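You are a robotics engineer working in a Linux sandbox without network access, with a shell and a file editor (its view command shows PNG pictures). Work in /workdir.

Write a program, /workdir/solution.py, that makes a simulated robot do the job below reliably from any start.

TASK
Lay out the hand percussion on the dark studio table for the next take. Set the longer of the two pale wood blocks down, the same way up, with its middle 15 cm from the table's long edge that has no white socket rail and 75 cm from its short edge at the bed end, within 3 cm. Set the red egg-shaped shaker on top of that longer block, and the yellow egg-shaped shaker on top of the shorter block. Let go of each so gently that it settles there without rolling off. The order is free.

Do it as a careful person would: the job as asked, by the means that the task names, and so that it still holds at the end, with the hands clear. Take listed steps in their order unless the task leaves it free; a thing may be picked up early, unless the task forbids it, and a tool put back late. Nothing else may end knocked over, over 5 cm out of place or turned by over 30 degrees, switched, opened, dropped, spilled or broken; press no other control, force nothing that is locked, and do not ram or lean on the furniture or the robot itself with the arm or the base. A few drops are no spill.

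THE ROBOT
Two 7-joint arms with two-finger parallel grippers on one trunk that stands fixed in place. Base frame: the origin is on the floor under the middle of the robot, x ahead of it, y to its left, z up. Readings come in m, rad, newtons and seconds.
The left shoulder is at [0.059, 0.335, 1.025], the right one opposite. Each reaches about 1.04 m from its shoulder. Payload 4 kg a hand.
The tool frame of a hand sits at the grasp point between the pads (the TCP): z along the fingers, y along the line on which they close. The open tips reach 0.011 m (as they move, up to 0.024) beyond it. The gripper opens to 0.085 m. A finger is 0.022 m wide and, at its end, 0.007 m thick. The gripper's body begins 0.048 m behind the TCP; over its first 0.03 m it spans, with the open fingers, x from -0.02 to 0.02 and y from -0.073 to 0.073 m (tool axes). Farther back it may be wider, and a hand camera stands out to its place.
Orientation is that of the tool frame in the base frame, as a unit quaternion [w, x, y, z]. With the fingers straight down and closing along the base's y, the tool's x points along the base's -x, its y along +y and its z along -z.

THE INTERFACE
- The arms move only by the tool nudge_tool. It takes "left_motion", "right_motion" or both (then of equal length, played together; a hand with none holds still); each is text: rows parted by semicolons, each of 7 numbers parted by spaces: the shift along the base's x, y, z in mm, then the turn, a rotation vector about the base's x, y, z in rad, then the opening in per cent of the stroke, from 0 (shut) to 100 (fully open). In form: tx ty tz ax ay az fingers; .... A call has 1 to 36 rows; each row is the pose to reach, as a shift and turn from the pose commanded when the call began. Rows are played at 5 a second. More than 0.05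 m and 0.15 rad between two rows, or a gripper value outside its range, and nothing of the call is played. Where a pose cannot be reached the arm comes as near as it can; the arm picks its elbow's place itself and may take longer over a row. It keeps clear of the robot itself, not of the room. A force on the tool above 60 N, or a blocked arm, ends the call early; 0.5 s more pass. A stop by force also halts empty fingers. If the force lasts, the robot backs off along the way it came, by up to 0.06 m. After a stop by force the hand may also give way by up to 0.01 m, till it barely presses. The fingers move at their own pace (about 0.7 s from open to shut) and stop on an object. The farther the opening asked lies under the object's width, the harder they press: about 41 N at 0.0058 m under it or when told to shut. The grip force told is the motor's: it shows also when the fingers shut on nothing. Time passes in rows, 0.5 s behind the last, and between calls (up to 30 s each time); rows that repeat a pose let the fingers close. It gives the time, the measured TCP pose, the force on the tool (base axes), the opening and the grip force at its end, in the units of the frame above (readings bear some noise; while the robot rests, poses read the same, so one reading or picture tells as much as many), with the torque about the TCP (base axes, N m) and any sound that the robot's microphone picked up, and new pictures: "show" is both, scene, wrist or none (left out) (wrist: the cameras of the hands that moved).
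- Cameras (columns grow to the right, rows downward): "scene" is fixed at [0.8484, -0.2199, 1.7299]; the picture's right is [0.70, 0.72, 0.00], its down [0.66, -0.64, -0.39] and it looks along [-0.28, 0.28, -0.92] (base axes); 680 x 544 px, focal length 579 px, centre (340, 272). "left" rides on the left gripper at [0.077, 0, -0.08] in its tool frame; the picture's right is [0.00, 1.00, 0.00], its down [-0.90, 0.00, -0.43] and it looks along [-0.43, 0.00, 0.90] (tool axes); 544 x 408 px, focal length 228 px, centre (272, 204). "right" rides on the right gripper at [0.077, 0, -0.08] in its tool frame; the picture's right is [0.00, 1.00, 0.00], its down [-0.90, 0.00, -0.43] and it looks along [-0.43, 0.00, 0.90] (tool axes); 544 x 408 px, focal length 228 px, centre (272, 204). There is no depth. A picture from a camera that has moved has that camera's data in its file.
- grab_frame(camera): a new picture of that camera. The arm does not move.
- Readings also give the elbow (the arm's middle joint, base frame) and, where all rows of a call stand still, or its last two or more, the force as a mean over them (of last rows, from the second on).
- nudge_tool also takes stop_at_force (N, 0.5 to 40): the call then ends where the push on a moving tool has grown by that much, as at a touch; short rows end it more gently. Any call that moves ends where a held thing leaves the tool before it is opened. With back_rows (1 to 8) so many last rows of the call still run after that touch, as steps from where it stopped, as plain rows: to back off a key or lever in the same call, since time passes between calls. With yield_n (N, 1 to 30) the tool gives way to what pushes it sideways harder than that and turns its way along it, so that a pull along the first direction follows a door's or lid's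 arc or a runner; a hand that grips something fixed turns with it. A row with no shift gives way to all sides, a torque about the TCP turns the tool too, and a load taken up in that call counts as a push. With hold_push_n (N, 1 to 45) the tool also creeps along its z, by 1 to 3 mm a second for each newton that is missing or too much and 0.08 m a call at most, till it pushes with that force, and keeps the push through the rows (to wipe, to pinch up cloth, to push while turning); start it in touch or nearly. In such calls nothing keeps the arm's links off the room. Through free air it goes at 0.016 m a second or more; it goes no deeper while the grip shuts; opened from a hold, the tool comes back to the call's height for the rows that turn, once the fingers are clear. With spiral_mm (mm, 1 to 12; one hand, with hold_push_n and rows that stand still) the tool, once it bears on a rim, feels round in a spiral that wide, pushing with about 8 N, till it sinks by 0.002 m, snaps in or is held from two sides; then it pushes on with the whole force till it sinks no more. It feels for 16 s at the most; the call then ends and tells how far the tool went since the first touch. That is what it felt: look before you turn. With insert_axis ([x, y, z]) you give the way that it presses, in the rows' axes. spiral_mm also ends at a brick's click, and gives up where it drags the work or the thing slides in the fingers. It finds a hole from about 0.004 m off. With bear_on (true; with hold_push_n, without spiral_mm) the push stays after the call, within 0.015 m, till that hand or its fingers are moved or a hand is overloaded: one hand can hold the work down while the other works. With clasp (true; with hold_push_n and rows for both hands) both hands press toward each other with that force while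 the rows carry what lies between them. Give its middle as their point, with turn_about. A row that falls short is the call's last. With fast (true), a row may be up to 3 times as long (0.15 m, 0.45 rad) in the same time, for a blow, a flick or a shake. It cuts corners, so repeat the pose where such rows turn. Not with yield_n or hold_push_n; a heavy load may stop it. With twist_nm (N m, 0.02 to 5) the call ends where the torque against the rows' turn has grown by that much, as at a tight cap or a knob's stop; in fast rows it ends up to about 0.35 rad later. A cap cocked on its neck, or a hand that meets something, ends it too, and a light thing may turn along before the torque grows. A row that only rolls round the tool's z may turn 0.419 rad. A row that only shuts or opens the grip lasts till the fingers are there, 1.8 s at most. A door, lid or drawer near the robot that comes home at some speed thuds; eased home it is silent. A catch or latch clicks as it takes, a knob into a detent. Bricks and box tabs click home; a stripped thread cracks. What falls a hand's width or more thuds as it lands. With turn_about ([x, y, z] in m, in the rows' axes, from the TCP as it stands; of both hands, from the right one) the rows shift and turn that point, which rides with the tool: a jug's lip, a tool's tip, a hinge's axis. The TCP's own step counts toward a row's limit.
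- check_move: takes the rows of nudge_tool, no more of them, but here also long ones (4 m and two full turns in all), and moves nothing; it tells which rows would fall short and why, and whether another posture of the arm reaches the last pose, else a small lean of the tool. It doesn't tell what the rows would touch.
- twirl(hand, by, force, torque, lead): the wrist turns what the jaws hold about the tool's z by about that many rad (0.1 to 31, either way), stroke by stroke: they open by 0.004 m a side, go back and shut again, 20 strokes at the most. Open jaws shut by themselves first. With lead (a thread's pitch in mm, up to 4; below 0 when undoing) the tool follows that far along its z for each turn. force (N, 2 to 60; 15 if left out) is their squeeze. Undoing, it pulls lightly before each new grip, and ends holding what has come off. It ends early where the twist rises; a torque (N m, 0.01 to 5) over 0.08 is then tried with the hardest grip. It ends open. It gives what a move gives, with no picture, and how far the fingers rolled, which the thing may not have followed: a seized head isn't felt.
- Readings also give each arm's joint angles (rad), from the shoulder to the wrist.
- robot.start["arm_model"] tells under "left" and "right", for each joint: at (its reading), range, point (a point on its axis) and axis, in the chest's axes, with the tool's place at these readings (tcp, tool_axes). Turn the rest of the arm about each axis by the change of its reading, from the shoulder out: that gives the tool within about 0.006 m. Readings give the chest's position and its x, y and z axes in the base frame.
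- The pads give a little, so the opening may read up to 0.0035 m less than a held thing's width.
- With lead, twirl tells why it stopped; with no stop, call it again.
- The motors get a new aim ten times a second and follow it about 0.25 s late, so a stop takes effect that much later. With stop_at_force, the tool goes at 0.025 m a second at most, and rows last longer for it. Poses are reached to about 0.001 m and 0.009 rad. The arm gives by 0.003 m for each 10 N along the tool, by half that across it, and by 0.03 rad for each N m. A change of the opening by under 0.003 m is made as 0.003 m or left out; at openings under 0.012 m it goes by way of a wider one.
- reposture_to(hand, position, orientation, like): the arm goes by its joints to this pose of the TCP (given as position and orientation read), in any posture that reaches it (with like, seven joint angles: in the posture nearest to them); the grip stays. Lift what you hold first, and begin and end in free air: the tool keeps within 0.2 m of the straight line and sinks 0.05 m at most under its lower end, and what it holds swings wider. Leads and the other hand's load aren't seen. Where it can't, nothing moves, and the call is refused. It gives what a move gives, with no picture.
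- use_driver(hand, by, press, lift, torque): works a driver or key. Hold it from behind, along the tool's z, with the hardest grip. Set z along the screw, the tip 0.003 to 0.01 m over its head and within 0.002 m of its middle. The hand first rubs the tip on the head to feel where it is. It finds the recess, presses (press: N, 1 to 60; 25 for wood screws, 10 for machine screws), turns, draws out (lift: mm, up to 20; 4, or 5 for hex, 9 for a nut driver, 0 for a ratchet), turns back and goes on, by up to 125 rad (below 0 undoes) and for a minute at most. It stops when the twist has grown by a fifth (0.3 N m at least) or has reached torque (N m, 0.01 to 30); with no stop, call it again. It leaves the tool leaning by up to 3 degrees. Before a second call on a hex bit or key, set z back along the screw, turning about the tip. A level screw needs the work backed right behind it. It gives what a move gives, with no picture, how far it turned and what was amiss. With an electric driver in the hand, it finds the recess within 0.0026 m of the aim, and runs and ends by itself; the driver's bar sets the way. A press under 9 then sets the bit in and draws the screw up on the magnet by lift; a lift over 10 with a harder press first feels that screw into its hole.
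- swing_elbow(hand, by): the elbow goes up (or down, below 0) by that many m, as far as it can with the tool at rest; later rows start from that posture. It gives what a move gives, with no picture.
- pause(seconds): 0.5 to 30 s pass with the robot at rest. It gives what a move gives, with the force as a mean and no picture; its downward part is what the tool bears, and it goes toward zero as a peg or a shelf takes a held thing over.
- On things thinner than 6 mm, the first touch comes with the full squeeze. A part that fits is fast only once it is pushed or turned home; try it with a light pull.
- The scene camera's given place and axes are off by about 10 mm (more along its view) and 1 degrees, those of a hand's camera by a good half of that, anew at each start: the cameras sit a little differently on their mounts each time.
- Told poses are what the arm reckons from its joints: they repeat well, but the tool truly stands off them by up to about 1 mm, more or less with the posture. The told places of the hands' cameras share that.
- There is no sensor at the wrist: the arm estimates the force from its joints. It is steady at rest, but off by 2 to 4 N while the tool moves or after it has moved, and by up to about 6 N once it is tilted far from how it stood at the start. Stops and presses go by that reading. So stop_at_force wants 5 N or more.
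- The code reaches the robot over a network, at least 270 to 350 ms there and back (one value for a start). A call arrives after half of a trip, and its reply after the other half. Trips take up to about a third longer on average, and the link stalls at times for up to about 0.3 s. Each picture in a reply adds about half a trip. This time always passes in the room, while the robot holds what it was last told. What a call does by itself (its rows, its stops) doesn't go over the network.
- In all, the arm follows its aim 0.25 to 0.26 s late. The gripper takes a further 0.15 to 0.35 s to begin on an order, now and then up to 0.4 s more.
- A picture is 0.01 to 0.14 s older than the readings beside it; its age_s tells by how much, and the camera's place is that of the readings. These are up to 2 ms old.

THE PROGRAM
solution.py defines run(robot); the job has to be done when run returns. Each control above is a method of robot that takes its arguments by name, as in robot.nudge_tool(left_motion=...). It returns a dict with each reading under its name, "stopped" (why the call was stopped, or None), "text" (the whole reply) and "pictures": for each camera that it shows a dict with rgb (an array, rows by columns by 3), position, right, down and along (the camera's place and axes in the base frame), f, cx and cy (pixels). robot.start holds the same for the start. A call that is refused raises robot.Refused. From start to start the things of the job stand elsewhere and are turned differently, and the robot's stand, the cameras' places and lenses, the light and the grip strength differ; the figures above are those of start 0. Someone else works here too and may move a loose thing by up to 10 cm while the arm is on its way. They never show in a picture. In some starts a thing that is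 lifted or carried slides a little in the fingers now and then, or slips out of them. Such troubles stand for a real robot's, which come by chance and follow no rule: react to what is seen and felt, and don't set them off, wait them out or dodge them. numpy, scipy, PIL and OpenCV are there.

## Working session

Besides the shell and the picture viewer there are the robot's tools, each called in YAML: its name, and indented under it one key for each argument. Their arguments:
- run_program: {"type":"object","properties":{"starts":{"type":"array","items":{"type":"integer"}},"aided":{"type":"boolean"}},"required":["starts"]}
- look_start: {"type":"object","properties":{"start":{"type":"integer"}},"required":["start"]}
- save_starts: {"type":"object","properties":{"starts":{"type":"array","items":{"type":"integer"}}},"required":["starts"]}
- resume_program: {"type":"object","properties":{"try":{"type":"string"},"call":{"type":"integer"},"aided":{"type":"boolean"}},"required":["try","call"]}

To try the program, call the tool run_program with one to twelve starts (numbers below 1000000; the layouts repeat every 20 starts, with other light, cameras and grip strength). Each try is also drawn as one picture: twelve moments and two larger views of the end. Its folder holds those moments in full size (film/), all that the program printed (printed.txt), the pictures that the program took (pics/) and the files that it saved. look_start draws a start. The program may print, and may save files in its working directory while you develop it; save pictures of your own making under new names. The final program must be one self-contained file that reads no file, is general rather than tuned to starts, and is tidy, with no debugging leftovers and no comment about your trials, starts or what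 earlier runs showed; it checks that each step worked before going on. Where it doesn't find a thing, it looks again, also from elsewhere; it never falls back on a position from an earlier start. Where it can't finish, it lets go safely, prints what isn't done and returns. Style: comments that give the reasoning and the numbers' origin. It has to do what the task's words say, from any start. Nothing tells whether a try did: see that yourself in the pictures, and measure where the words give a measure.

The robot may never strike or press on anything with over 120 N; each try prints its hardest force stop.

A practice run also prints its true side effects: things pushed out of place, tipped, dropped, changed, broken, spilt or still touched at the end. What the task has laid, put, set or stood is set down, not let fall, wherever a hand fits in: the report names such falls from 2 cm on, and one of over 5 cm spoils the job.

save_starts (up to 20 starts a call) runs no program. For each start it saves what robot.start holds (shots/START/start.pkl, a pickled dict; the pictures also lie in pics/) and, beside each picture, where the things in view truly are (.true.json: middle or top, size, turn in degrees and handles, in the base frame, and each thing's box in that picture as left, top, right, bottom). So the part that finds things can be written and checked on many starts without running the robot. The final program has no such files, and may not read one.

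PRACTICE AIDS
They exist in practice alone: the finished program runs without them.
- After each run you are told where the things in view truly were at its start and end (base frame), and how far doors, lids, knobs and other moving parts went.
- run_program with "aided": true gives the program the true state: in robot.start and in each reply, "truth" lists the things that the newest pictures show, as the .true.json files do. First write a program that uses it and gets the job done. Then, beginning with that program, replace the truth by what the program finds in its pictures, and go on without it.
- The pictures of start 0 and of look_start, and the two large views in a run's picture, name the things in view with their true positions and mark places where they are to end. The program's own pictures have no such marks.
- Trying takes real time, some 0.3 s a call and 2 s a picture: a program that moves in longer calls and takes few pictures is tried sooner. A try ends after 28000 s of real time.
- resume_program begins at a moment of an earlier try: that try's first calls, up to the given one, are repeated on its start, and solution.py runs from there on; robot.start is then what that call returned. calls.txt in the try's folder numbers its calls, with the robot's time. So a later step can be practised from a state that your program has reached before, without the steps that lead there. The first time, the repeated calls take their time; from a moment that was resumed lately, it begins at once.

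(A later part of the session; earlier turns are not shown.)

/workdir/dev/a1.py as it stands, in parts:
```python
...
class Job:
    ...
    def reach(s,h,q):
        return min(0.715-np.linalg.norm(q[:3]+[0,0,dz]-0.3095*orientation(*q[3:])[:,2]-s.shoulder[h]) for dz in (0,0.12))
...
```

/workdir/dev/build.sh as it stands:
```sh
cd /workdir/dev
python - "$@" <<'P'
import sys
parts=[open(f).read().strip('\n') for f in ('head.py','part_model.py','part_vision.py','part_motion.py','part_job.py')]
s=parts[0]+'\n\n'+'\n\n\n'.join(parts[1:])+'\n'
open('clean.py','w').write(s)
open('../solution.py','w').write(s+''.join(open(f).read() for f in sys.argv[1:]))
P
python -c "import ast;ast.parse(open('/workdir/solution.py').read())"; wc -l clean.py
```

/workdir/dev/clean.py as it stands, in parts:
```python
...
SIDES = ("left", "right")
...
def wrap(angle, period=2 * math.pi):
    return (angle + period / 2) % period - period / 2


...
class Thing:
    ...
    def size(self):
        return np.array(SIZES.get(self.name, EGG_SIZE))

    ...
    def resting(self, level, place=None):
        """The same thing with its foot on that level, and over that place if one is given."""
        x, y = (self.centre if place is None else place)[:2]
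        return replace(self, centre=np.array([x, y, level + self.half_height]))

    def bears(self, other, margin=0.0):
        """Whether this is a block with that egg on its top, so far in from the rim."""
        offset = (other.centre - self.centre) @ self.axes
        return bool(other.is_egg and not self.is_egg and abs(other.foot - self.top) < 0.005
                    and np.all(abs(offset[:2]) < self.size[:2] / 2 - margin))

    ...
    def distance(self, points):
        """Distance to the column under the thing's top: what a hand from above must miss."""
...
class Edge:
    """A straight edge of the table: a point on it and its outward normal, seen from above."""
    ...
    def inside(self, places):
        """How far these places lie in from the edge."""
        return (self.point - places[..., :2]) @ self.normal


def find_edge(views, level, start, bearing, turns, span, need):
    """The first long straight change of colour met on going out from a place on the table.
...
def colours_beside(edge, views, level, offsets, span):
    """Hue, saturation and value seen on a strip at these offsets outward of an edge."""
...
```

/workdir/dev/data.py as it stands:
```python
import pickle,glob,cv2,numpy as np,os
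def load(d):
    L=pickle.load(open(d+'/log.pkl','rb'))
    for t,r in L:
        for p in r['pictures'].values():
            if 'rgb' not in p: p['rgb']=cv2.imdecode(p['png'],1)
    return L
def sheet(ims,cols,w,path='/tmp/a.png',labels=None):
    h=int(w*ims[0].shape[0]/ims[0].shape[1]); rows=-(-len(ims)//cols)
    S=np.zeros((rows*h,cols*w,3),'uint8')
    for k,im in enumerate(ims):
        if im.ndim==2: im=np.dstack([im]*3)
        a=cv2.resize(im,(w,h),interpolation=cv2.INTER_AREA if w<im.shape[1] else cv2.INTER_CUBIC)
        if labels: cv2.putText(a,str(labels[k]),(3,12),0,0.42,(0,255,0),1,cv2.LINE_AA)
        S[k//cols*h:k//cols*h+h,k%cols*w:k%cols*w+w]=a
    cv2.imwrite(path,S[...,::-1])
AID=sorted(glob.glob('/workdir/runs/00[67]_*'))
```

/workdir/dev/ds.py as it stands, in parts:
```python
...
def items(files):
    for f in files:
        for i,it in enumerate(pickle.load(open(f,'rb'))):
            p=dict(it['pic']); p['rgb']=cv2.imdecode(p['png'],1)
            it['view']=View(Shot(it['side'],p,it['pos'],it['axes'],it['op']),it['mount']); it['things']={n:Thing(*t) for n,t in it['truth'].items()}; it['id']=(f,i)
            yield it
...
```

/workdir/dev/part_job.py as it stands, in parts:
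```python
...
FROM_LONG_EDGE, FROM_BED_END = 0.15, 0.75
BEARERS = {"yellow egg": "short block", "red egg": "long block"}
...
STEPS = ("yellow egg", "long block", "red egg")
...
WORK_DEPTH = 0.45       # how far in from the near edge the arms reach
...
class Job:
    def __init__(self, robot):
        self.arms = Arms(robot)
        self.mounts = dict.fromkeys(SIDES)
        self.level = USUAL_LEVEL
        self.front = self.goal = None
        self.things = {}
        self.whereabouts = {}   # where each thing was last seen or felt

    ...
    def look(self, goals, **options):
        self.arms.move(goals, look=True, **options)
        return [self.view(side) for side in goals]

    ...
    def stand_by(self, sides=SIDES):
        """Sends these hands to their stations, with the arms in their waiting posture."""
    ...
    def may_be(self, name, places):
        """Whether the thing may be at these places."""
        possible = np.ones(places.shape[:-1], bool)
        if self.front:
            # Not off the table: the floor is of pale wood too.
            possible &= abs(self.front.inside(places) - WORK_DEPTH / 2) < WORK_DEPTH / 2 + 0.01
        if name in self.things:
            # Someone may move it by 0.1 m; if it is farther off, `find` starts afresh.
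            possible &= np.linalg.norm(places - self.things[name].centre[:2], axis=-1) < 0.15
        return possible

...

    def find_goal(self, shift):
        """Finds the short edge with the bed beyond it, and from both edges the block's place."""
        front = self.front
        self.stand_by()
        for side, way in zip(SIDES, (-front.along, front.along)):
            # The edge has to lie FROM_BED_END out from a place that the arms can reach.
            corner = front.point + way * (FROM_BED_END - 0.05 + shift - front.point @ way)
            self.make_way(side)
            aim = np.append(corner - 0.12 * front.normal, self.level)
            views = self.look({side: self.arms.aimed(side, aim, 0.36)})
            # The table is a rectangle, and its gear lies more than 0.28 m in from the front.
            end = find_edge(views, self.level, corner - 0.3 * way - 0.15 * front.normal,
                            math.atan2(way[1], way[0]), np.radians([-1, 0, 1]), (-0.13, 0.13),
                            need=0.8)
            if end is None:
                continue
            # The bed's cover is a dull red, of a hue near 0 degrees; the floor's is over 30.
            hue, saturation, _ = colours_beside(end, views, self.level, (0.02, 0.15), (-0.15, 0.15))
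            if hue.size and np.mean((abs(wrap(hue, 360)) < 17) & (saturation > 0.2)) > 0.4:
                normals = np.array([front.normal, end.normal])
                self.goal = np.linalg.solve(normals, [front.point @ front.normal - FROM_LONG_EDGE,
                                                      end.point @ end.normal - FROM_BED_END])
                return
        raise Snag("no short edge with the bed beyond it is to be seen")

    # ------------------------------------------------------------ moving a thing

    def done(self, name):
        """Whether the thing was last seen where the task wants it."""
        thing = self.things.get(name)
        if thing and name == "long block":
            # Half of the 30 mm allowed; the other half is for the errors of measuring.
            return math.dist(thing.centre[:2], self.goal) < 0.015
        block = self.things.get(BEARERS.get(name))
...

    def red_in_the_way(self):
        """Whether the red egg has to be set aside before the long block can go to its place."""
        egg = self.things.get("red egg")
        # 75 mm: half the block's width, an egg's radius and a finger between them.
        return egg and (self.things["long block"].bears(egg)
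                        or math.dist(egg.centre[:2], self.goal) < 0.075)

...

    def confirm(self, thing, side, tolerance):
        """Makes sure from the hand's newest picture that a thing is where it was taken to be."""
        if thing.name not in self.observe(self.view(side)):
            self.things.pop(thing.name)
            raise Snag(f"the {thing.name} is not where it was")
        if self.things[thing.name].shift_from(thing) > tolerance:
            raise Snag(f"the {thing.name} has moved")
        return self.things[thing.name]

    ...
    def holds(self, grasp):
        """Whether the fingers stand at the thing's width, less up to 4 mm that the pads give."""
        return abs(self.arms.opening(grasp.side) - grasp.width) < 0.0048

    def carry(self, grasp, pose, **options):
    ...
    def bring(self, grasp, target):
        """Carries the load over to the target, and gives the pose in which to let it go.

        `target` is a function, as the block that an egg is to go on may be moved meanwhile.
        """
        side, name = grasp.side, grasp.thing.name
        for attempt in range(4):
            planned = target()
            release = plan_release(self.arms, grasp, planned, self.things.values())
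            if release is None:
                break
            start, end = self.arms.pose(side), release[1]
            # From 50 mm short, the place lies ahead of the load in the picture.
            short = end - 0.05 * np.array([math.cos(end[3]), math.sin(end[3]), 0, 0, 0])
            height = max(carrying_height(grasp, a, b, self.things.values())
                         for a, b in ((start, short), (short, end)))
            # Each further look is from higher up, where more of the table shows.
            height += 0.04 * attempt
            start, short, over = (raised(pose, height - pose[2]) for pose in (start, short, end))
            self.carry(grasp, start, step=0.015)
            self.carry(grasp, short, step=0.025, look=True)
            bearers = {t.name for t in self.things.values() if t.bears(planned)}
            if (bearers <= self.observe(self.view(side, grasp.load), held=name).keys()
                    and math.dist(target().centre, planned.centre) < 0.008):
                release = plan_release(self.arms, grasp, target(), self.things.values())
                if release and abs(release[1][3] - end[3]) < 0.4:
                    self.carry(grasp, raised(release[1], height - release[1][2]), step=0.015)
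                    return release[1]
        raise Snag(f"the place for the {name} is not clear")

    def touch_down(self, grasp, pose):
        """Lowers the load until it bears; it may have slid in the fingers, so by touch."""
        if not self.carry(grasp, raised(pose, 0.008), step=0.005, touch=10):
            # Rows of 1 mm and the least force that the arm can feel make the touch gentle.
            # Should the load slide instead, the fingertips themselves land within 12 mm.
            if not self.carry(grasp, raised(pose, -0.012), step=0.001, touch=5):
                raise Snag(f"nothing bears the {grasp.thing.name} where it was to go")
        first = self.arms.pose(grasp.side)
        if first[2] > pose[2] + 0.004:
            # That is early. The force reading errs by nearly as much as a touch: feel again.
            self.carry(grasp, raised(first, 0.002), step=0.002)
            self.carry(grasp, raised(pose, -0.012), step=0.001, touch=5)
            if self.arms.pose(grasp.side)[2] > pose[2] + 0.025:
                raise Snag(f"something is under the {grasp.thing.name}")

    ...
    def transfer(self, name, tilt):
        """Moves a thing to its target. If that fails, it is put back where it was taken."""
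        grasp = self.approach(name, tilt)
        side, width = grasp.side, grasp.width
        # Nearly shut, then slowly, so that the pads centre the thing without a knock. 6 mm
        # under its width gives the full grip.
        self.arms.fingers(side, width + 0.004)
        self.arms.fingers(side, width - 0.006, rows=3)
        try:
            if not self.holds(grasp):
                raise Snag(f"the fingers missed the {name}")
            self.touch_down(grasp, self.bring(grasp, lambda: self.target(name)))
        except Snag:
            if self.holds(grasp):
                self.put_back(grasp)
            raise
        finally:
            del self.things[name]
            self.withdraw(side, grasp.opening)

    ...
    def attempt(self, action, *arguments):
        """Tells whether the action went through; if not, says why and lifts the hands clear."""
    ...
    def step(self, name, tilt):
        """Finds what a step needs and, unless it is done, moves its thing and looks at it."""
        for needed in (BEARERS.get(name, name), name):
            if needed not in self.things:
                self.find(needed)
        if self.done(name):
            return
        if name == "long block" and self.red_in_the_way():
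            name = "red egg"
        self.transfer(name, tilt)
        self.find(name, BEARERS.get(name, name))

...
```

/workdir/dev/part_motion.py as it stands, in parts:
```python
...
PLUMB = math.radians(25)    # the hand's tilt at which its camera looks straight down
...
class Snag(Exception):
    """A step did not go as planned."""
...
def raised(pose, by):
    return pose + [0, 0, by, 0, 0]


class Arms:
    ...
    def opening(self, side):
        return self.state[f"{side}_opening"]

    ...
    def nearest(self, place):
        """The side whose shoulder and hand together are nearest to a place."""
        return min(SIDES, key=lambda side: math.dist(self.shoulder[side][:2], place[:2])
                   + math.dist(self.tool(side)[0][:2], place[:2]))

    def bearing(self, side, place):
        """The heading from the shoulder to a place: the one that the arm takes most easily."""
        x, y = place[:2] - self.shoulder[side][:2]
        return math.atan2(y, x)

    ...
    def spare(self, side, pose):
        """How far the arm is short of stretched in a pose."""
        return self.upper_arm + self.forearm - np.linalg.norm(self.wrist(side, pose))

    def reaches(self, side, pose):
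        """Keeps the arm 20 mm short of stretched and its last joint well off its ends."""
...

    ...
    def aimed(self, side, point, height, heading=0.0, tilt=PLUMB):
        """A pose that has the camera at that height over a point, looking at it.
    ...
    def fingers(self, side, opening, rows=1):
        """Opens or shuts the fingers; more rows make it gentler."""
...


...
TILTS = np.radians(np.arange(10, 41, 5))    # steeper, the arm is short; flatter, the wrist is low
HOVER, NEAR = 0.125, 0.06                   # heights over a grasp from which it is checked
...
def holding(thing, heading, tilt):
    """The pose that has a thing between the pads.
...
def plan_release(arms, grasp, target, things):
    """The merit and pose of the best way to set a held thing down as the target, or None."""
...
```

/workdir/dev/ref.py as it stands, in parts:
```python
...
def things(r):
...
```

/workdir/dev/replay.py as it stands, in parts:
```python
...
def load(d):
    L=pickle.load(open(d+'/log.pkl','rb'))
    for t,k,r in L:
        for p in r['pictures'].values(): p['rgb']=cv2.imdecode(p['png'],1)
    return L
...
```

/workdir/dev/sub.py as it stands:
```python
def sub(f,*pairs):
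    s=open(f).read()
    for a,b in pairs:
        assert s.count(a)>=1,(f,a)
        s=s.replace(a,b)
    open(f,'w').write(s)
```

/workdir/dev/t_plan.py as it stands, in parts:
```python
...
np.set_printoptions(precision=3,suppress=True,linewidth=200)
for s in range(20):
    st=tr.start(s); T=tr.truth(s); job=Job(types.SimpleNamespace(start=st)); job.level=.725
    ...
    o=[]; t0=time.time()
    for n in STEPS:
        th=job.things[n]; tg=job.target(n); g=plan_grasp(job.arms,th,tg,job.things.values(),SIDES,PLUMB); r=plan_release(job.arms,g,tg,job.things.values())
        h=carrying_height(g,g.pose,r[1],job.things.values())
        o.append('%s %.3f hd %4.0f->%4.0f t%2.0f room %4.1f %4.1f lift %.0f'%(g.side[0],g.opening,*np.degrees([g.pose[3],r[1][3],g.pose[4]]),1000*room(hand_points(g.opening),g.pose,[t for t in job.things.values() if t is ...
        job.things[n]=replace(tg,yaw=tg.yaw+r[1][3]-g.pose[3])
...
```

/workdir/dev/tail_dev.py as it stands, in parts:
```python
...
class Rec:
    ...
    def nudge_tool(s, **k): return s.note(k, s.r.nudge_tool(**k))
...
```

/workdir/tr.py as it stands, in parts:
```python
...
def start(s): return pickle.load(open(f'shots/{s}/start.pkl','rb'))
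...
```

View /workdir/runs/014_start216/film.png

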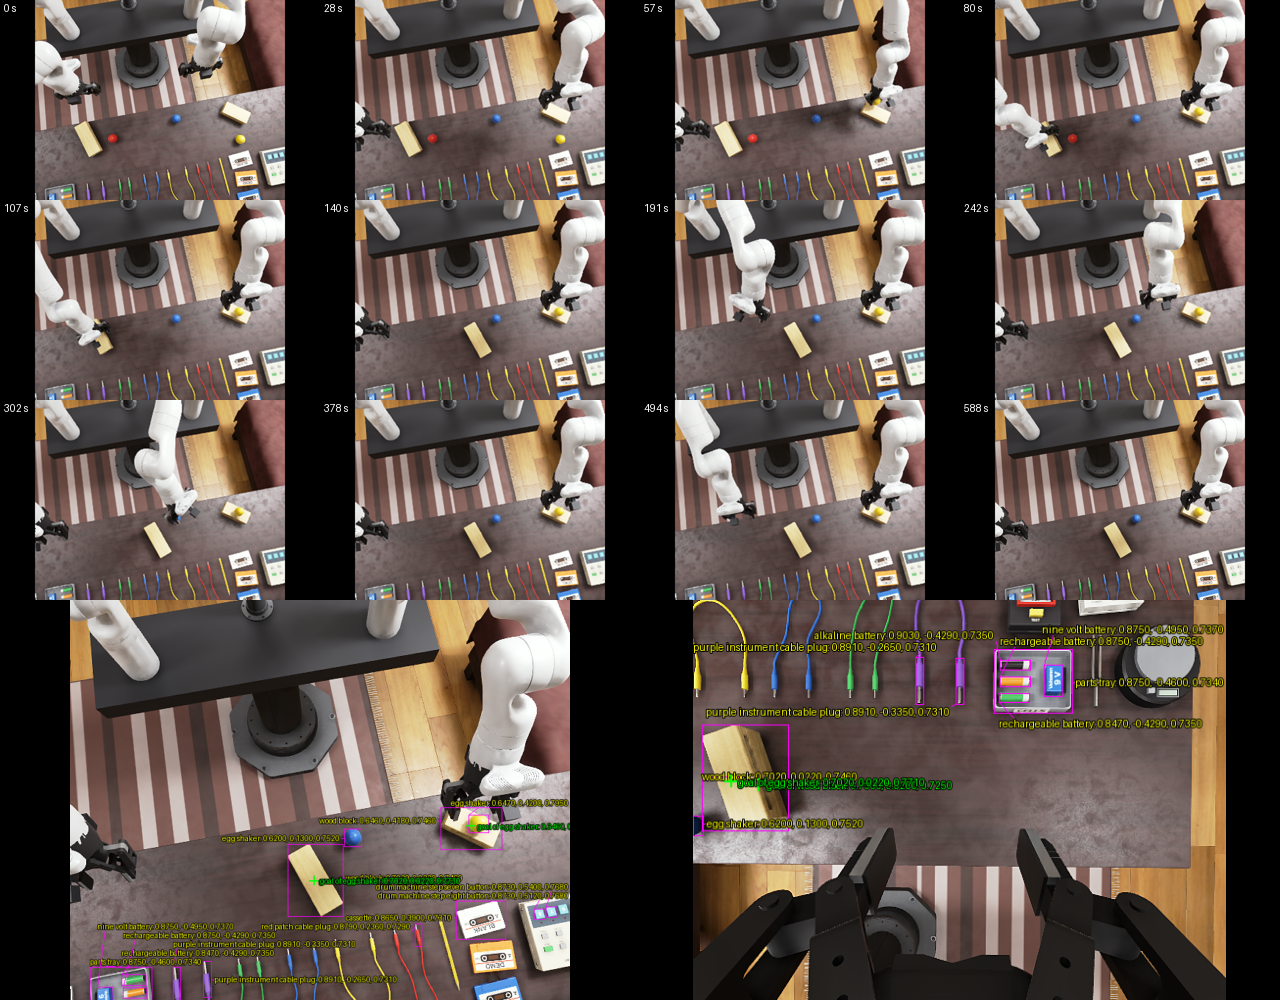

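```bash
cd /workdir/dev && python - <<'E'
from replay import *
L=load('/workdir/runs/014_start204')
ims=[]
for i in (29,33,39,47,67,73):
    p=L[i][2]['pictures']['right']['rgb'].copy(); cv2.putText(p,'%d %s'%(i,L[i][0][-22:]),(5,20),0,0.6,(255,255,255),2); ims.append(p)
im=np.vstack([np.hstack(ims[:3]),np.hstack(ims[3:])]); cv2.imwrite('/tmp/a.png',cv2.resize(im,None,fx=.8,fy=.8)[...,::-1])
for i in range(31,45): print(i,L[i][2]['right_wrist_torque'],L[i][2]['right_ft_force'],L[i][2].get('sound'), [l for l in L[i][2]['text'].split('\n') if 'sound' in l or 'heard' in l])
for s,idx in ((205,39),(216,33),(204,55)):
    M=pickle.load(open('/workdir/runs/014_start%d/log.pkl'%s,'rb')); print(s,M[idx][2]['text'][:200].replace('\n',' | '), [ (k,v) for k,v in M[idx][2].items() if 'sound' in k or 'hear' in k])
E
```

```text
31 [0.06, 0.04, 0.22] [0.7, -0.5, 0.1] None []
32 [0.02, -0.07, 0.17] [0.1, 0.4, -5.0] None []
33 [-0.22, 0.13, 0.03] [0.8, 1.4, -4.2] None []
34 [-0.14, -0.11, 0.21] [0.3, -0.1, -4.8] None []
35 [-0.12, -0.14, -0.01] [-1.4, 0.4, -1.7] None []
36 [-0.09, -0.08, -0.03] [-0.4, 0.6, -2.8] None []
37 [0.05, -0.1, 0.0] [-0.5, -0.5, -1.9] None []
38 [-0.14, 0.13, -0.02] [1.2, 0.4, -6.0] None []
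39 [-0.32, -0.04, -0.02] [0.5, 2.3, -4.6] None []
40 [-0.23, -0.08, 0.01] [0.4, 1.8, -3.7] None []
41 [0.05, -0.26, 0.02] [-1.0, -0.2, -3.2] None []
42 [0.0, -0.14, 0.01] [-0.2, 0.2, -3.5] None []
43 [-0.05, -0.12, -0.01] [0.4, 0.7, -3.7] None []
44 [-0.08, -0.05, 0.1] [0.5, 1.0, -2.9] None []
205 t: 104.3 | left_position: [0.6402, 0.3349, 1.0151] | left_orientation: [0.0, 0.976, 0.002, 0.217] | left_ft_force: [0.4, -0.4, 1.0] | left_wrist_torque: [0.02, -0.02, 0.15] | left_opening: 0.0684 | left_grasp_for []
216 t: 88.2 | left_position: [0.6408, 0.3348, 1.0149] | left_orientation: [0.002, 0.976, 0.002, 0.217] | left_ft_force: [1.8, -2.6, -0.4] | left_wrist_torque: [0.29, 0.33, 0.11] | left_opening: 0.0685 | left_grasp_fo []
204 t: 139.2 | left_position: [0.6402, 0.3353, 1.0149] | left_orientation: [-0.002, 0.977, 0.0, 0.215] | left_ft_force: [0.9, -3.1, 1.2] | left_wrist_torque: [0.36, 0.1, 0.02] | left_opening: 0.0685 | left_grasp_forc []
```

View /tmp/a.png

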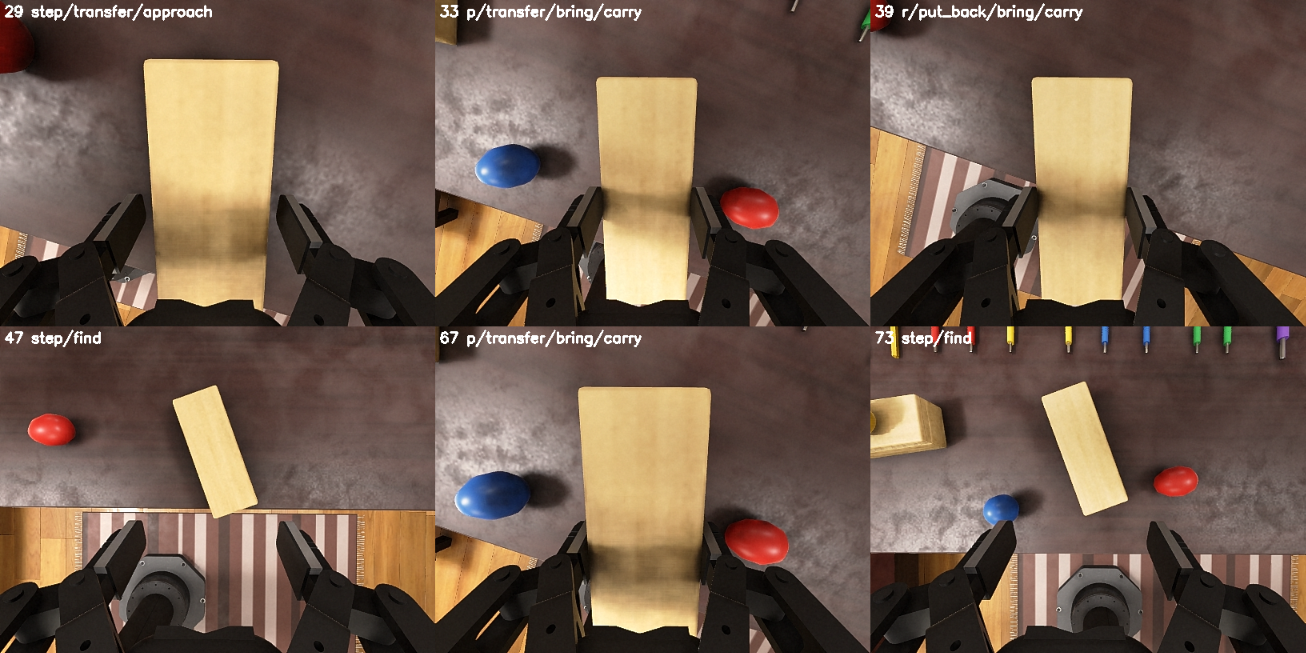

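```bash
cd /workdir && sed -n 28,36p runs/014_start204/calls.txt && cat > solution.py <<'E'
def run(robot):
    print(robot.start['right_opening'], robot.start['right_grasp_force'])
    for pct in (63.5, 60, 55, 45, 30, 0):
        r = robot.nudge_tool(right_motion="0 0 0 0 0 0 %s" % pct)
        print(pct, r['t'], r['right_opening'], r['right_grasp_force'])
E
cd dev; python - <<'E'
import pickle,glob
for d in sorted(glob.glob('/workdir/runs/01[14]_*')):
    L=pickle.load(open(d+'/log.pkl','rb')); o=[]
    for tag,k,r in L:
        if tag.endswith('transfer/fingers'):
            h='left' if 'left_motion' in k else 'right'
            if k[h+'_motion'].count(';')==2: o.append('%s %.1f/%.1f %.0fN'%(h[0],1000*r[h+'_opening'],.85*float(k[h+'_motion'].split()[-1]),r[h+'_grasp_force']))
    print(d[-3:],' | '.join(o))
E
```

```text
28 78.0 s nudge_tool
29 81.8 s nudge_tool
30 83.7 s nudge_tool
31 85.5 s nudge_tool
32 87.4 s nudge_tool
33 91.4 s nudge_tool
34 93.4 s nudge_tool
35 96.7 s nudge_tool
36 97.9 s nudge_tool
101 l 41.6/36.0 25N | r 60.0/54.0 40N | r 40.8/36.0 21N
102 l 41.5/36.0 27N | r 59.8/54.0 41N | r 39.4/36.0 20N
103 l 40.4/36.0 18N | r 60.0/54.0 28N | r 41.6/36.0 21N
106 l 41.3/36.0 18N | r 60.0/54.0 28N | r 41.6/36.0 21N
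107 l 40.9/36.0 20N | r 59.8/54.0 33N | r 41.6/36.0 18N | r 40.3/36.0 19N
108 l 41.6/36.0 19N | r 60.0/54.0 19N | r 40.0/36.0 19N
109 l 41.6/36.0 27N | r 60.1/54.0 43N | r 41.6/36.0 26N
113 l 40.0/36.0 19N | r 60.0/54.0 41N | r 41.6/36.0 25N
115 l 40.7/36.0 21N | r 60.0/54.0 20N | r 39.1/36.0 19N
117 l 40.0/36.0 18N | r 59.9/54.0 18N | r 41.2/36.0 17N
119 l 41.6/36.0 18N | r 60.1/54.0 19N | r 41.2/36.0 18N
120 l 41.6/36.0 20N | r 60.1/54.0 19N | r 41.2/36.0 17N
200 l 41.6/35.9 20N | r 60.1/54.0 27N | r 41.2/35.9 20N
204 l 41.2/36.0 20N | r 60.1/54.0 20N | r 60.1/54.0 20N | r 60.1/54.0 20N | l 38.9/36.0 20N
205 l 39.1/35.8 20N | r 60.0/54.0 21N | r 60.0/54.0 20N | r 41.2/35.9 20N
207 l 40.8/35.9 20N | r 60.0/54.0 21N | r 40.0/35.9 19N
210 l 39.6/35.9 20N | r 60.0/54.0 43N | r 41.1/35.8 27N
211 l 39.7/35.9 17N | r 60.0/54.0 17N | r 41.3/35.9 18N
212 l 41.6/35.9 18N | r 59.8/54.0 19N | r 41.3/35.9 18N
214 l 41.4/36.0 17N | r 59.9/54.0 23N | r 41.4/36.0 18N
216 l 38.9/35.9 17N | r 60.1/54.0 34N | r 60.1/54.0 28N
218 l 40.8/36.0 20N | r 60.0/54.0 30N | r 40.0/36.0 18N
223 l 40.0/35.9 17N | r 60.0/54.0 16N | l 38.4/36.0 16N
233 l 40.0/36.0 20N | r 60.0/54.0 42N | r 41.5/35.9 28N
```

resume_program:
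  try: "014_start204"
  call: 31

```text
start 204: the program ran to its end; ended at 92 s after 6 calls; force stops 0; side effects: wood block  is still touched; picture: runs/015_start204/film.png
truly, at the start (base frame, m): wood block middle [0.629, -0.284, 0.746], turned 20.0 degrees; studio table front top [0.68, 0.06, 0.725], turned 0.0 degrees; egg shaker middle [0.68, -0.134, 0.752], turned -138.0 degrees; egg shaker middle [0.782, 0.227, 0.752], turned 176.0 degrees; wood block middle [0.729, 0.338, 0.746], turned -82.0 degrees; egg shaker middle [0.62, 0.18, 0.752], turned 0.0 degrees; green patch cable plug middle [0.879, -0.137, 0.729], turned -91.0 degrees; purple instrument cable plug middle [0.891, -0.215, 0.731], turned 91.0 degrees; green patch cable plug middle [0.879, -0.093, 0.729], turned -92.0 degrees
truly, at the end (base frame, m): wood block middle [0.629, -0.284, 0.747], turned 20.0 degrees; studio table front top [0.68, 0.06, 0.725], turned 0.0 degrees; egg shaker middle [0.68, -0.134, 0.752], turned -138.0 degrees; egg shaker middle [0.729, 0.338, 0.795], turned 175.0 degrees; wood block middle [0.729, 0.338, 0.746], turned -82.0 degrees; rechargeable battery middle [0.847, -0.379, 0.735], turned -90.0 degrees; purple instrument cable plug middle [0.891, -0.285, 0.731], turned -91.0 degrees; rechargeable battery middle [0.875, -0.379, 0.735], turned -90.0 degrees; purple instrument cable plug middle [0.891, -0.215, 0.731], turned 91.0 degrees; parts tray middle [0.875, -0.41, 0.734], turned -90.0 degrees; green patch cable plug middle [0.879, -0.137, 0.729], turned -91.0 degrees; alkaline battery middle [0.903, -0.379, 0.735], turned -90.0 degrees; nine volt battery middle [0.875, -0.445, 0.737], turned 0.0 degrees; egg shaker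 middle [0.62, 0.18, 0.752], turned 0.0 degrees; green patch cable plug middle [0.879, -0.093, 0.729], turned -92.0 degrees; blue patch cable plug middle [0.879, -0.02, 0.729], turned -97.0 degrees
truly, parts that move: drum machine step eight button slides from 0 (shut) to 3 (open) mm: -0 at the start, -0 to -0 on the way, -0 at the end; drum machine step seven button slides from 0 (shut) to 3 (open) mm: -0 at the start, -0 to -0 on the way, -0 at the end; drum machine step six button slides from 0 (shut) to 3 (open) mm: -0 at the start, -0 to -0 on the way, -0 at the end; drum machine step five button slides from 0 (shut) to 3 (open) mm: -0 at the start, -0 to -0 on the way, -0 at the end; drum machine step three button slides from 0 (shut) to 3 (open) mm: -0 at the start, -0 to -0 on the way, -0 at the end; drum machine step four button slides from 0 (shut) to 3 (open) mm: -0 at the start, -0 to -0 on the way, -0 at the end; drum machine step two button slides from 0 (shut) to 3 (open) mm: -0 at the start, -0 to -0 on the way, -0 at the end; drum machine step one button slides from 0 (shut) to 3 (open) mm: -0 at the start, -0 to -0 on the way, -0 at the end
0.0601 20.1
63.5 86.6 0.0601 20.4
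60 88.1 0.0601 34.7
55 89.1 0.0601 34.5
45 90.2 0.0601 33.9
30 91.2 0.0601 34.3
0 92.3 0.0601 34.0
```

```bash
cd /workdir/dev && python - <<'E'
import pickle,glob
res={'egg':[],'block':[]}
for d in sorted(glob.glob('/workdir/runs/009_*')+glob.glob('/workdir/runs/008_*')+glob.glob('/workdir/runs/01[14]_*')):
    L=pickle.load(open(d+'/log.pkl','rb')); z0=None
    for i,(tag,k,r) in enumerate(L):
        h='left' if 'left_motion' in k else 'right'
        if tag.endswith('transfer/fingers'): z0=r[h+'_position'][2]; kind='block' if r[h+'_opening']>.05 else 'egg'
        if tag.endswith('withdraw/fingers') and 'touch_down' in L[i-1][0]:
            dz=r[h+'_position'][2]-z0
            if kind=='egg' and dz>0.03: dz-=0.043
            res[kind].append((round(dz*1000),d.split('start')[1]))
for k,v in res.items(): print(k,len(v),sorted(v)[:4],sorted(v)[-10:])
E
```

```text
egg 66 [(-2, '212'), (-1, '103'), (-1, '106'), (-1, '113')] [(0, '24'), (0, '25'), (0, '25'), (0, '30'), (0, '30'), (0, '34'), (0, '34'), (0, '36'), (0, '36'), (1, '223')]
block 33 [(-1, '107'), (-1, '109'), (-1, '211'), (-1, '24')] [(0, '34'), (0, '36'), (1, '30'), (2, '117'), (3, '108'), (3, '218'), (4, '216'), (5, '210'), (6, '223'), (8, '212')]
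```

```bash
cd /workdir/dev && cp part_job.py part_job_v1.py && python - <<'E'
from sub import sub
s=open('part_job.py').read()
def between(a,b): i=s.index(a); return s[i:s.index(b,i)]
sub('part_job.py',
('''        self.front = self.goal = None
''','''        self.front, self.ends = None, []    # the table's near edge and its short edges
        self.goal = None
        self.parking = None     # where the red egg is being set aside, if it is
'''),
('''            possible &= abs(self.front.inside(places) - WORK_DEPTH / 2) < WORK_DEPTH / 2 + 0.01
''','''            possible &= abs(self.front.inside(places) - WORK_DEPTH / 2) < WORK_DEPTH / 2 + 0.01
        for end in self.ends:
            possible &= end.inside(places) > -0.01
'''),
(between('    def find_goal(self, shift):','    # ------------------------------------------------------------ moving a thing'),
'''    def find_goal(self, shift):
        """Finds the table's short edges, and the block's place from the one at the bed."""
        front, self.ends = self.front, []
        self.stand_by()
        ways = dict(zip(SIDES, (-front.along, front.along)))
        # The bed end has to lie FROM_BED_END out from a place that the arms can reach.
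        corners = {side: front.point + way * (FROM_BED_END - 0.05 + shift - front.point @ way)
                   for side, way in ways.items()}
        views = self.look({
            side: self.arms.aimed(side, np.append(corner - 0.12 * front.normal, self.level), 0.36)
            for side, corner in corners.items()})
        for view, way, corner in zip(views, ways.values(), corners.values()):
            # The table is a rectangle, and its gear lies more than 0.28 m in from the front.
            end = find_edge([view], self.level, corner - 0.3 * way - 0.15 * front.normal,
                            math.atan2(way[1], way[0]), np.radians([-1, 0, 1]), (-0.13, 0.13),
                            need=0.8)
            if end is None:
                continue
            self.ends.append(end)
            # The bed's cover is a dull red, of a hue near 0 degrees; the floor's is over 30.
            hue, sat, _ = colours_beside(end, [view], self.level, (0.02, 0.15), (-0.15, 0.15))
            if hue.size and np.mean((abs(wrap(hue, 360)) < 17) & (sat > 0.2)) > 0.4:
                beds.append(end)
        if len(beds) != 1:
            raise Snag("it is not plain to see which short edge has the bed beyond it")
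        edges = {front: FROM_LONG_EDGE, beds[0]: FROM_BED_END}
        self.goal = np.linalg.solve([edge.normal for edge in edges],
                                    [edge.point @ edge.normal - way for edge, way in edges.items()])

'''.replace('front, self.ends = self.front, []','front, self.ends, beds = self.front, [], []')),
(between('    def red_in_the_way(self):','    def confirm('),
'''    def gap_to_way(self, egg):
        """How far an egg's middle is from the ground that the long block has to pass over."""
        block = self.things["long block"]
        way = np.linspace([0, 0, 0], self.target("long block").centre - block.centre, 50)
        return block.distance(egg.resting(self.level).centre - way).min()

    def free_place(self, egg):
        """The handiest place for an egg off the long block's way, as far in as the goal."""
        arms, side = self.arms, self.arms.nearest(egg.centre)
        places = []
        for offset in np.arange(-0.7, 0.7, 0.02):
            there = egg.resting(self.level, self.goal + offset * self.front.along)
            gaps = [self.gap_to_way(there), *(end.inside(there.centre) for end in self.ends),
                    *(t.distance(there.centre) for t in self.things.values() if t is not egg)]
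            pose = holding(there, arms.bearing(side, there.centre), PLUMB)
            # 90 mm around its middle is more than the open hand's half span.
            if min(gaps) > 0.09 and arms.reaches(side, raised(pose, HOVER)):
                places.append(there.centre[:2])
        if not places:
            raise Snag(f"there is no free place for the {egg.name}")
        return min(places, key=lambda p: math.dist(p, egg.centre[:2]) + math.dist(p, self.goal))

    def target(self, name):
        """The thing as it is to be set down."""
        thing = self.things[name]
        if name == "long block":
            return thing.resting(self.level, self.goal)
        if self.parking is not None:
            return thing.resting(self.level, self.parking)
        block = self.things[BEARERS[name]]
        return thing.resting(block.top, block.centre)

'''),
('''        """Whether the fingers stand at the thing's width, less up to 4 mm that the pads give."""
        return abs(self.arms.opening(grasp.side) - grasp.width) < 0.0048
''','''        """Whether the fingers press at the thing's width, less up to 4 mm that the pads give."""
        return (abs(self.arms.opening(grasp.side) - grasp.width) < 0.005
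                and self.arms.state[f"{grasp.side}_grasp_force"] > 5)
'''),
('''            # From 50 mm short, the place lies ahead of the load in the picture.
            short = end - 0.05 * np.array([math.cos(end[3]), math.sin(end[3]), 0, 0, 0])
''','''            bearers = {t.name for t in self.things.values() if t.bears(planned)}
            # From 50 mm short, a block that is to bear the load lies ahead of it in the picture.
            ahead = np.array([math.cos(end[3]), math.sin(end[3]), 0, 0, 0])
            short = end - 0.05 * ahead if bearers else end
'''),
('''            bearers = {t.name for t in self.things.values() if t.bears(planned)}
            if (bearers <=''','''            if (bearers <='''),
('''            if self.arms.pose(grasp.side)[2] > pose[2] + 0.025:
''','''            # A load cannot have slid by more than the pads are long.
            if self.arms.pose(grasp.side)[2] > pose[2] + 0.036:
'''),
('''        # Nearly shut, then slowly, so that the pads centre the thing without a knock. 6 mm
        # under its width gives the full grip.
        self.arms.fingers(side, width + 0.004)
        self.arms.fingers(side, width - 0.006, rows=3)
''','''        # Nearly shut, then slowly, so that the pads centre the thing without a knock. 6 mm
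        # under its width is a light grip, for a hollow egg; solid wood gets the full one.
        self.arms.fingers(side, width + 0.004)
        self.arms.fingers(side, width - 0.006, rows=3)
        if not grasp.thing.is_egg:
            self.arms.fingers(side, width - 0.016)
'''),
('''        if name == "long block" and self.red_in_the_way():
            name = "red egg"
''','''        self.parking = None
        if name == "long block" and ("red egg" in self.things or self.attempt(self.find, "red egg")):
            # An egg that is struck rolls off the table, so the block keeps 40 mm from its shell.
            egg = self.things["red egg"]
            if self.gap_to_way(egg) < egg.size[0] / 2 + 0.04:
                name, self.parking = egg.name, self.free_place(egg)
'''),
)
E
bash build.sh tail_dev.py; python - <<'E'
import re
s=open('t_plan.py').read()
s=s.replace("    for n in STEPS:\n","""    job.front=Edge(np.array([tb[0]-.13,0]),np.array([-1.,0])); job.ends=[Edge(np.array([0,tb[1]+.76*k]),np.array([0,k*1.])) for k in(1,-1)]
    for n in ('yellow egg','park','long block','red egg'):
        job.parking=None
        if n=='park':
            n='red egg'; gap=job.gap_to_way(job.things[n])
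            if gap>.061: o.append('gap %.3f'%gap); continue
            job.parking=job.free_place(job.things[n]); o.append('PARK %.2f'%(job.parking[1]-job.goal[1]))
""").replace("'%s %.3f hd %4.0f->%4.0f t%2.0f room %4.1f %4.1f lift %.0f'%(g.side[0],g.opening,","'%s%4.0f>%4.0f t%2.0f %2.0f %2.0f L%.0f'%(g.side[0],")
open('t_plan.py','w').write(s)
E
python t_plan.py
```

```text
1283 clean.py
0 l -10> -10 t25 15 15 L60 | PARK -0.42 | r -10> -10 t25 15 15 L60 | r  20>  20 t20 15 15 L40 | r -10> -10 t25 15 15 L60 0.3s
1 l  -0>   0 t25 15 15 L60 | PARK -0.52 | r  10>  10 t25 15 15 L60 | r  20>  20 t25 15 15 L40 | r -10>  20 t25 15 14 L60 0.3s
2 l -10> -30 t25 15 14 L60 | PARK -0.40 | r  60>  60 t30 15 15 L60 | r  20>  20 t25 15 15 L40 | r  -0>  20 t25 15 14 L60 0.3s
3 l -10> -10 t35 15 15 L60 | PARK -0.38 | r  20>  20 t25 15 15 L60 | r  20>  20 t25 15 14 L40 | r  10>  10 t30 15 15 L60 0.3s
4 l -40> -40 t25 15 15 L60 | PARK -0.46 | r  40>  40 t25 15 15 L60 | r  20>  20 t15 15 15 L40 | r   0>   0 t20 15 15 L60 0.3s
5 l  20>  20 t25 15 15 L60 | PARK -0.54 | r  10>  10 t35 15 15 L60 | r  20>  20 t25 15 14 L40 | r -10>  10 t30 15 14 L60 0.3s
6 l  -0>   0 t20 15 15 L60 | PARK -0.40 | r  20>  20 t25 15 15 L60 | r  20>  20 t25 15 15 L40 | r  -0>  20 t25 15 14 L60 0.3s
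7 l -10> -10 t25 15 15 L60 | PARK -0.52 | r   0>   0 t25 15 15 L60 | r  20>  20 t25 15 14 L40 | r -10>  10 t30 15 14 L60 0.3s
8 l -10> -20 t25 15 15 L60 | PARK -0.54 | r  10>  10 t25 15 15 L60 | r  20>  20 t25 15 15 L40 | r -10> -10 t25 15 15 L60 0.3s
9 l  10>  20 t25 15 14 L60 | PARK -0.42 | r  10>  10 t25 15 15 L60 | r  20>  20 t20 15 15 L40 | r -10> -10 t25 15 15 L60 0.3s
10 l -10> -10 t25 15 15 L60 | gap 0.077 | r  20>  20 t25 15 15 L40 | r -20>  10 t25 15 14 L60 0.2s
11 l -10> -10 t25 15 15 L60 | PARK -0.44 | r  10>  10 t25 15 15 L60 | r  20>  20 t25 15 15 L40 | r -10> -10 t25 15 15 L60 0.3s
12 l  50>  50 t25 15 15 L60 | PARK -0.46 | r  10>  20 t25 15 14 L60 | r  20>  20 t20 15 15 L40 | r  -0>   0 t20 15 15 L60 0.4s
13 l   0>   0 t25 15 15 L70 | gap 0.094 | r  20>  20 t30 15 15 L40 | r  10>  10 t35 15 15 L60 0.3s
14 l   0>   0 t20 15 15 L60 | PARK -0.52 | r -40> -40 t25 15 15 L60 | r  20>  20 t20 15 15 L40 | r -30> -30 t25 15 15 L60 0.4sTraceback (most recent call last):
  File "/workdir/dev/t_plan.py", line 24, in <module>
    th=job.things[n]; tg=job.target(n); g=plan_grasp(job.arms,th,tg,job.things.values(),SIDES,PLUMB); r=plan_release(job.arms,g,tg,job.things.values())
                                                                                                        ~~~~~~~~~~~~^^^^^^^^^^^^^^^^^^^^^^^^^^^^^^^^^^^
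  File "/workdir/dev/clean.py", line 782, in plan_release
    preferred = grasp.pose[3]
                ^^^^^^^^^^
AttributeError: 'NoneType' object has no attribute 'pose'
```

```bash
cd /workdir/dev && python - <<'E'
s=open('t_plan.py').read()
s=s.replace("for s in range(20):","for s in [15]:").replace("; r=plan_release(job.arms,g","\n        if g is None: print(n,o,{k:t.centre for k,t in job.things.items()},tg.centre,[(round(math.degrees(t)),[round(job.arms.spare('right',raised(holding(x,job.arms.bearing('right',x.centre),t),HOVER)),3) for x in (th,tg)]) for t in TILTS]); break\n        r=plan_release(job.arms,g")
exec(s)
E
```

```text
Traceback (most recent call last):
  File "<stdin>", line 3, in <module>
  File "<string>", line 4, in <module>
ModuleNotFoundError: No module named 'clean'
```

```bash
cd /workdir/dev && python - <<'E'
s=open('t_plan.py').read()
s=s.replace("for s in range(20):","for s in [15]:").replace("; r=plan_release(job.arms,g","\n        if g is None: print(n,o,{k:t.centre for k,t in job.things.items()},tg.centre,[(round(math.degrees(t)),[round(job.arms.spare('right',raised(holding(x,job.arms.bearing('right',x.centre),t),HOVER)),3) for x in (th,tg)]) for t in TILTS]); break\n        r=plan_release(job.arms,g")
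open('t_tmp.py','w').write(s)
E
python t_tmp.py
```

```text
red egg ['l  -0>   0 t25 15 15 L60', 'PARK 0.20'] {'long block': array([ 0.778, -0.235,  0.746]), 'red egg': array([ 0.898, -0.133,  0.752]), 'yellow egg': array([0.688, 0.454, 0.795]), 'short block': array([0.688, 0.454, 0.746]), 'blue egg': array([0.72 , 0.13 , 0.752])} [0.8   0.22  0.752] [(10, [np.float64(-0.091), np.float64(-0.152)]), (15, [np.float64(-0.064), np.float64(-0.125)]), (20, [np.float64(-0.036), np.float64(-0.097)]), (25, [np.float64(-0.009), np.float64(-0.071)]), (30, [np.float64(0.017), np.float64(-0.044)]), (35, [np.float64(0.043), np.float64(-0.019)]), (40, [np.float64(0.067), np.float64(0.005)])]
15 l  -0>   0 t25 15 15 L60 | PARK 0.20 0.2s
```

```bash
cd /workdir/dev && python - <<'E'
from sub import sub
sub('part_job.py',('''        arms, side = self.arms, self.arms.nearest(egg.centre)
        places = []
''','''        arms, side = self.arms, "left" if egg.centre[1] > 0 else "right"
        places = []
'''))
E
bash build.sh tail_dev.py; python t_plan.py | tail -n 6
```

```text
1283 clean.py
14 l   0>   0 t20 15 15 L60 | PARK -0.52 | r -40> -40 t25 15 15 L60 | r  20>  20 t20 15 15 L40 | r -30> -30 t25 15 15 L60 0.4s
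15 l  -0>   0 t25 15 15 L60 | PARK -0.38 | r  10>  30 t35 15 14 L60 | r  20>  20 t25 15 14 L40 | r -10>  10 t30 15 14 L60 0.3s
16 l  10>  10 t20 15 15 L60 | PARK -0.44 | r -20> -30 t25 15 14 L60 | r  20>  20 t15 15 15 L40 | r -10> -10 t20 15 15 L60 0.3s
17 l -30> -30 t20 15 15 L70 | PARK -0.62 | r  20>  20 t25 15 15 L60 | r  20>  20 t25 15 15 L40 | r -20> -10 t25 15 15 L60 0.4s
18 l  40>  40 t30  6 15 L60 | PARK -0.56 | r   0>   0 t25 15 15 L60 | r  20>  20 t25 15 15 L40 | r -20>  10 t25 15 14 L60 0.3s
19 l -10> -20 t25 15 15 L60 | PARK -0.50 | r -10> -10 t25 15 15 L60 | r  20>  20 t25 15 15 L40 | r -10> -10 t25 15 15 L60 0.3s
```

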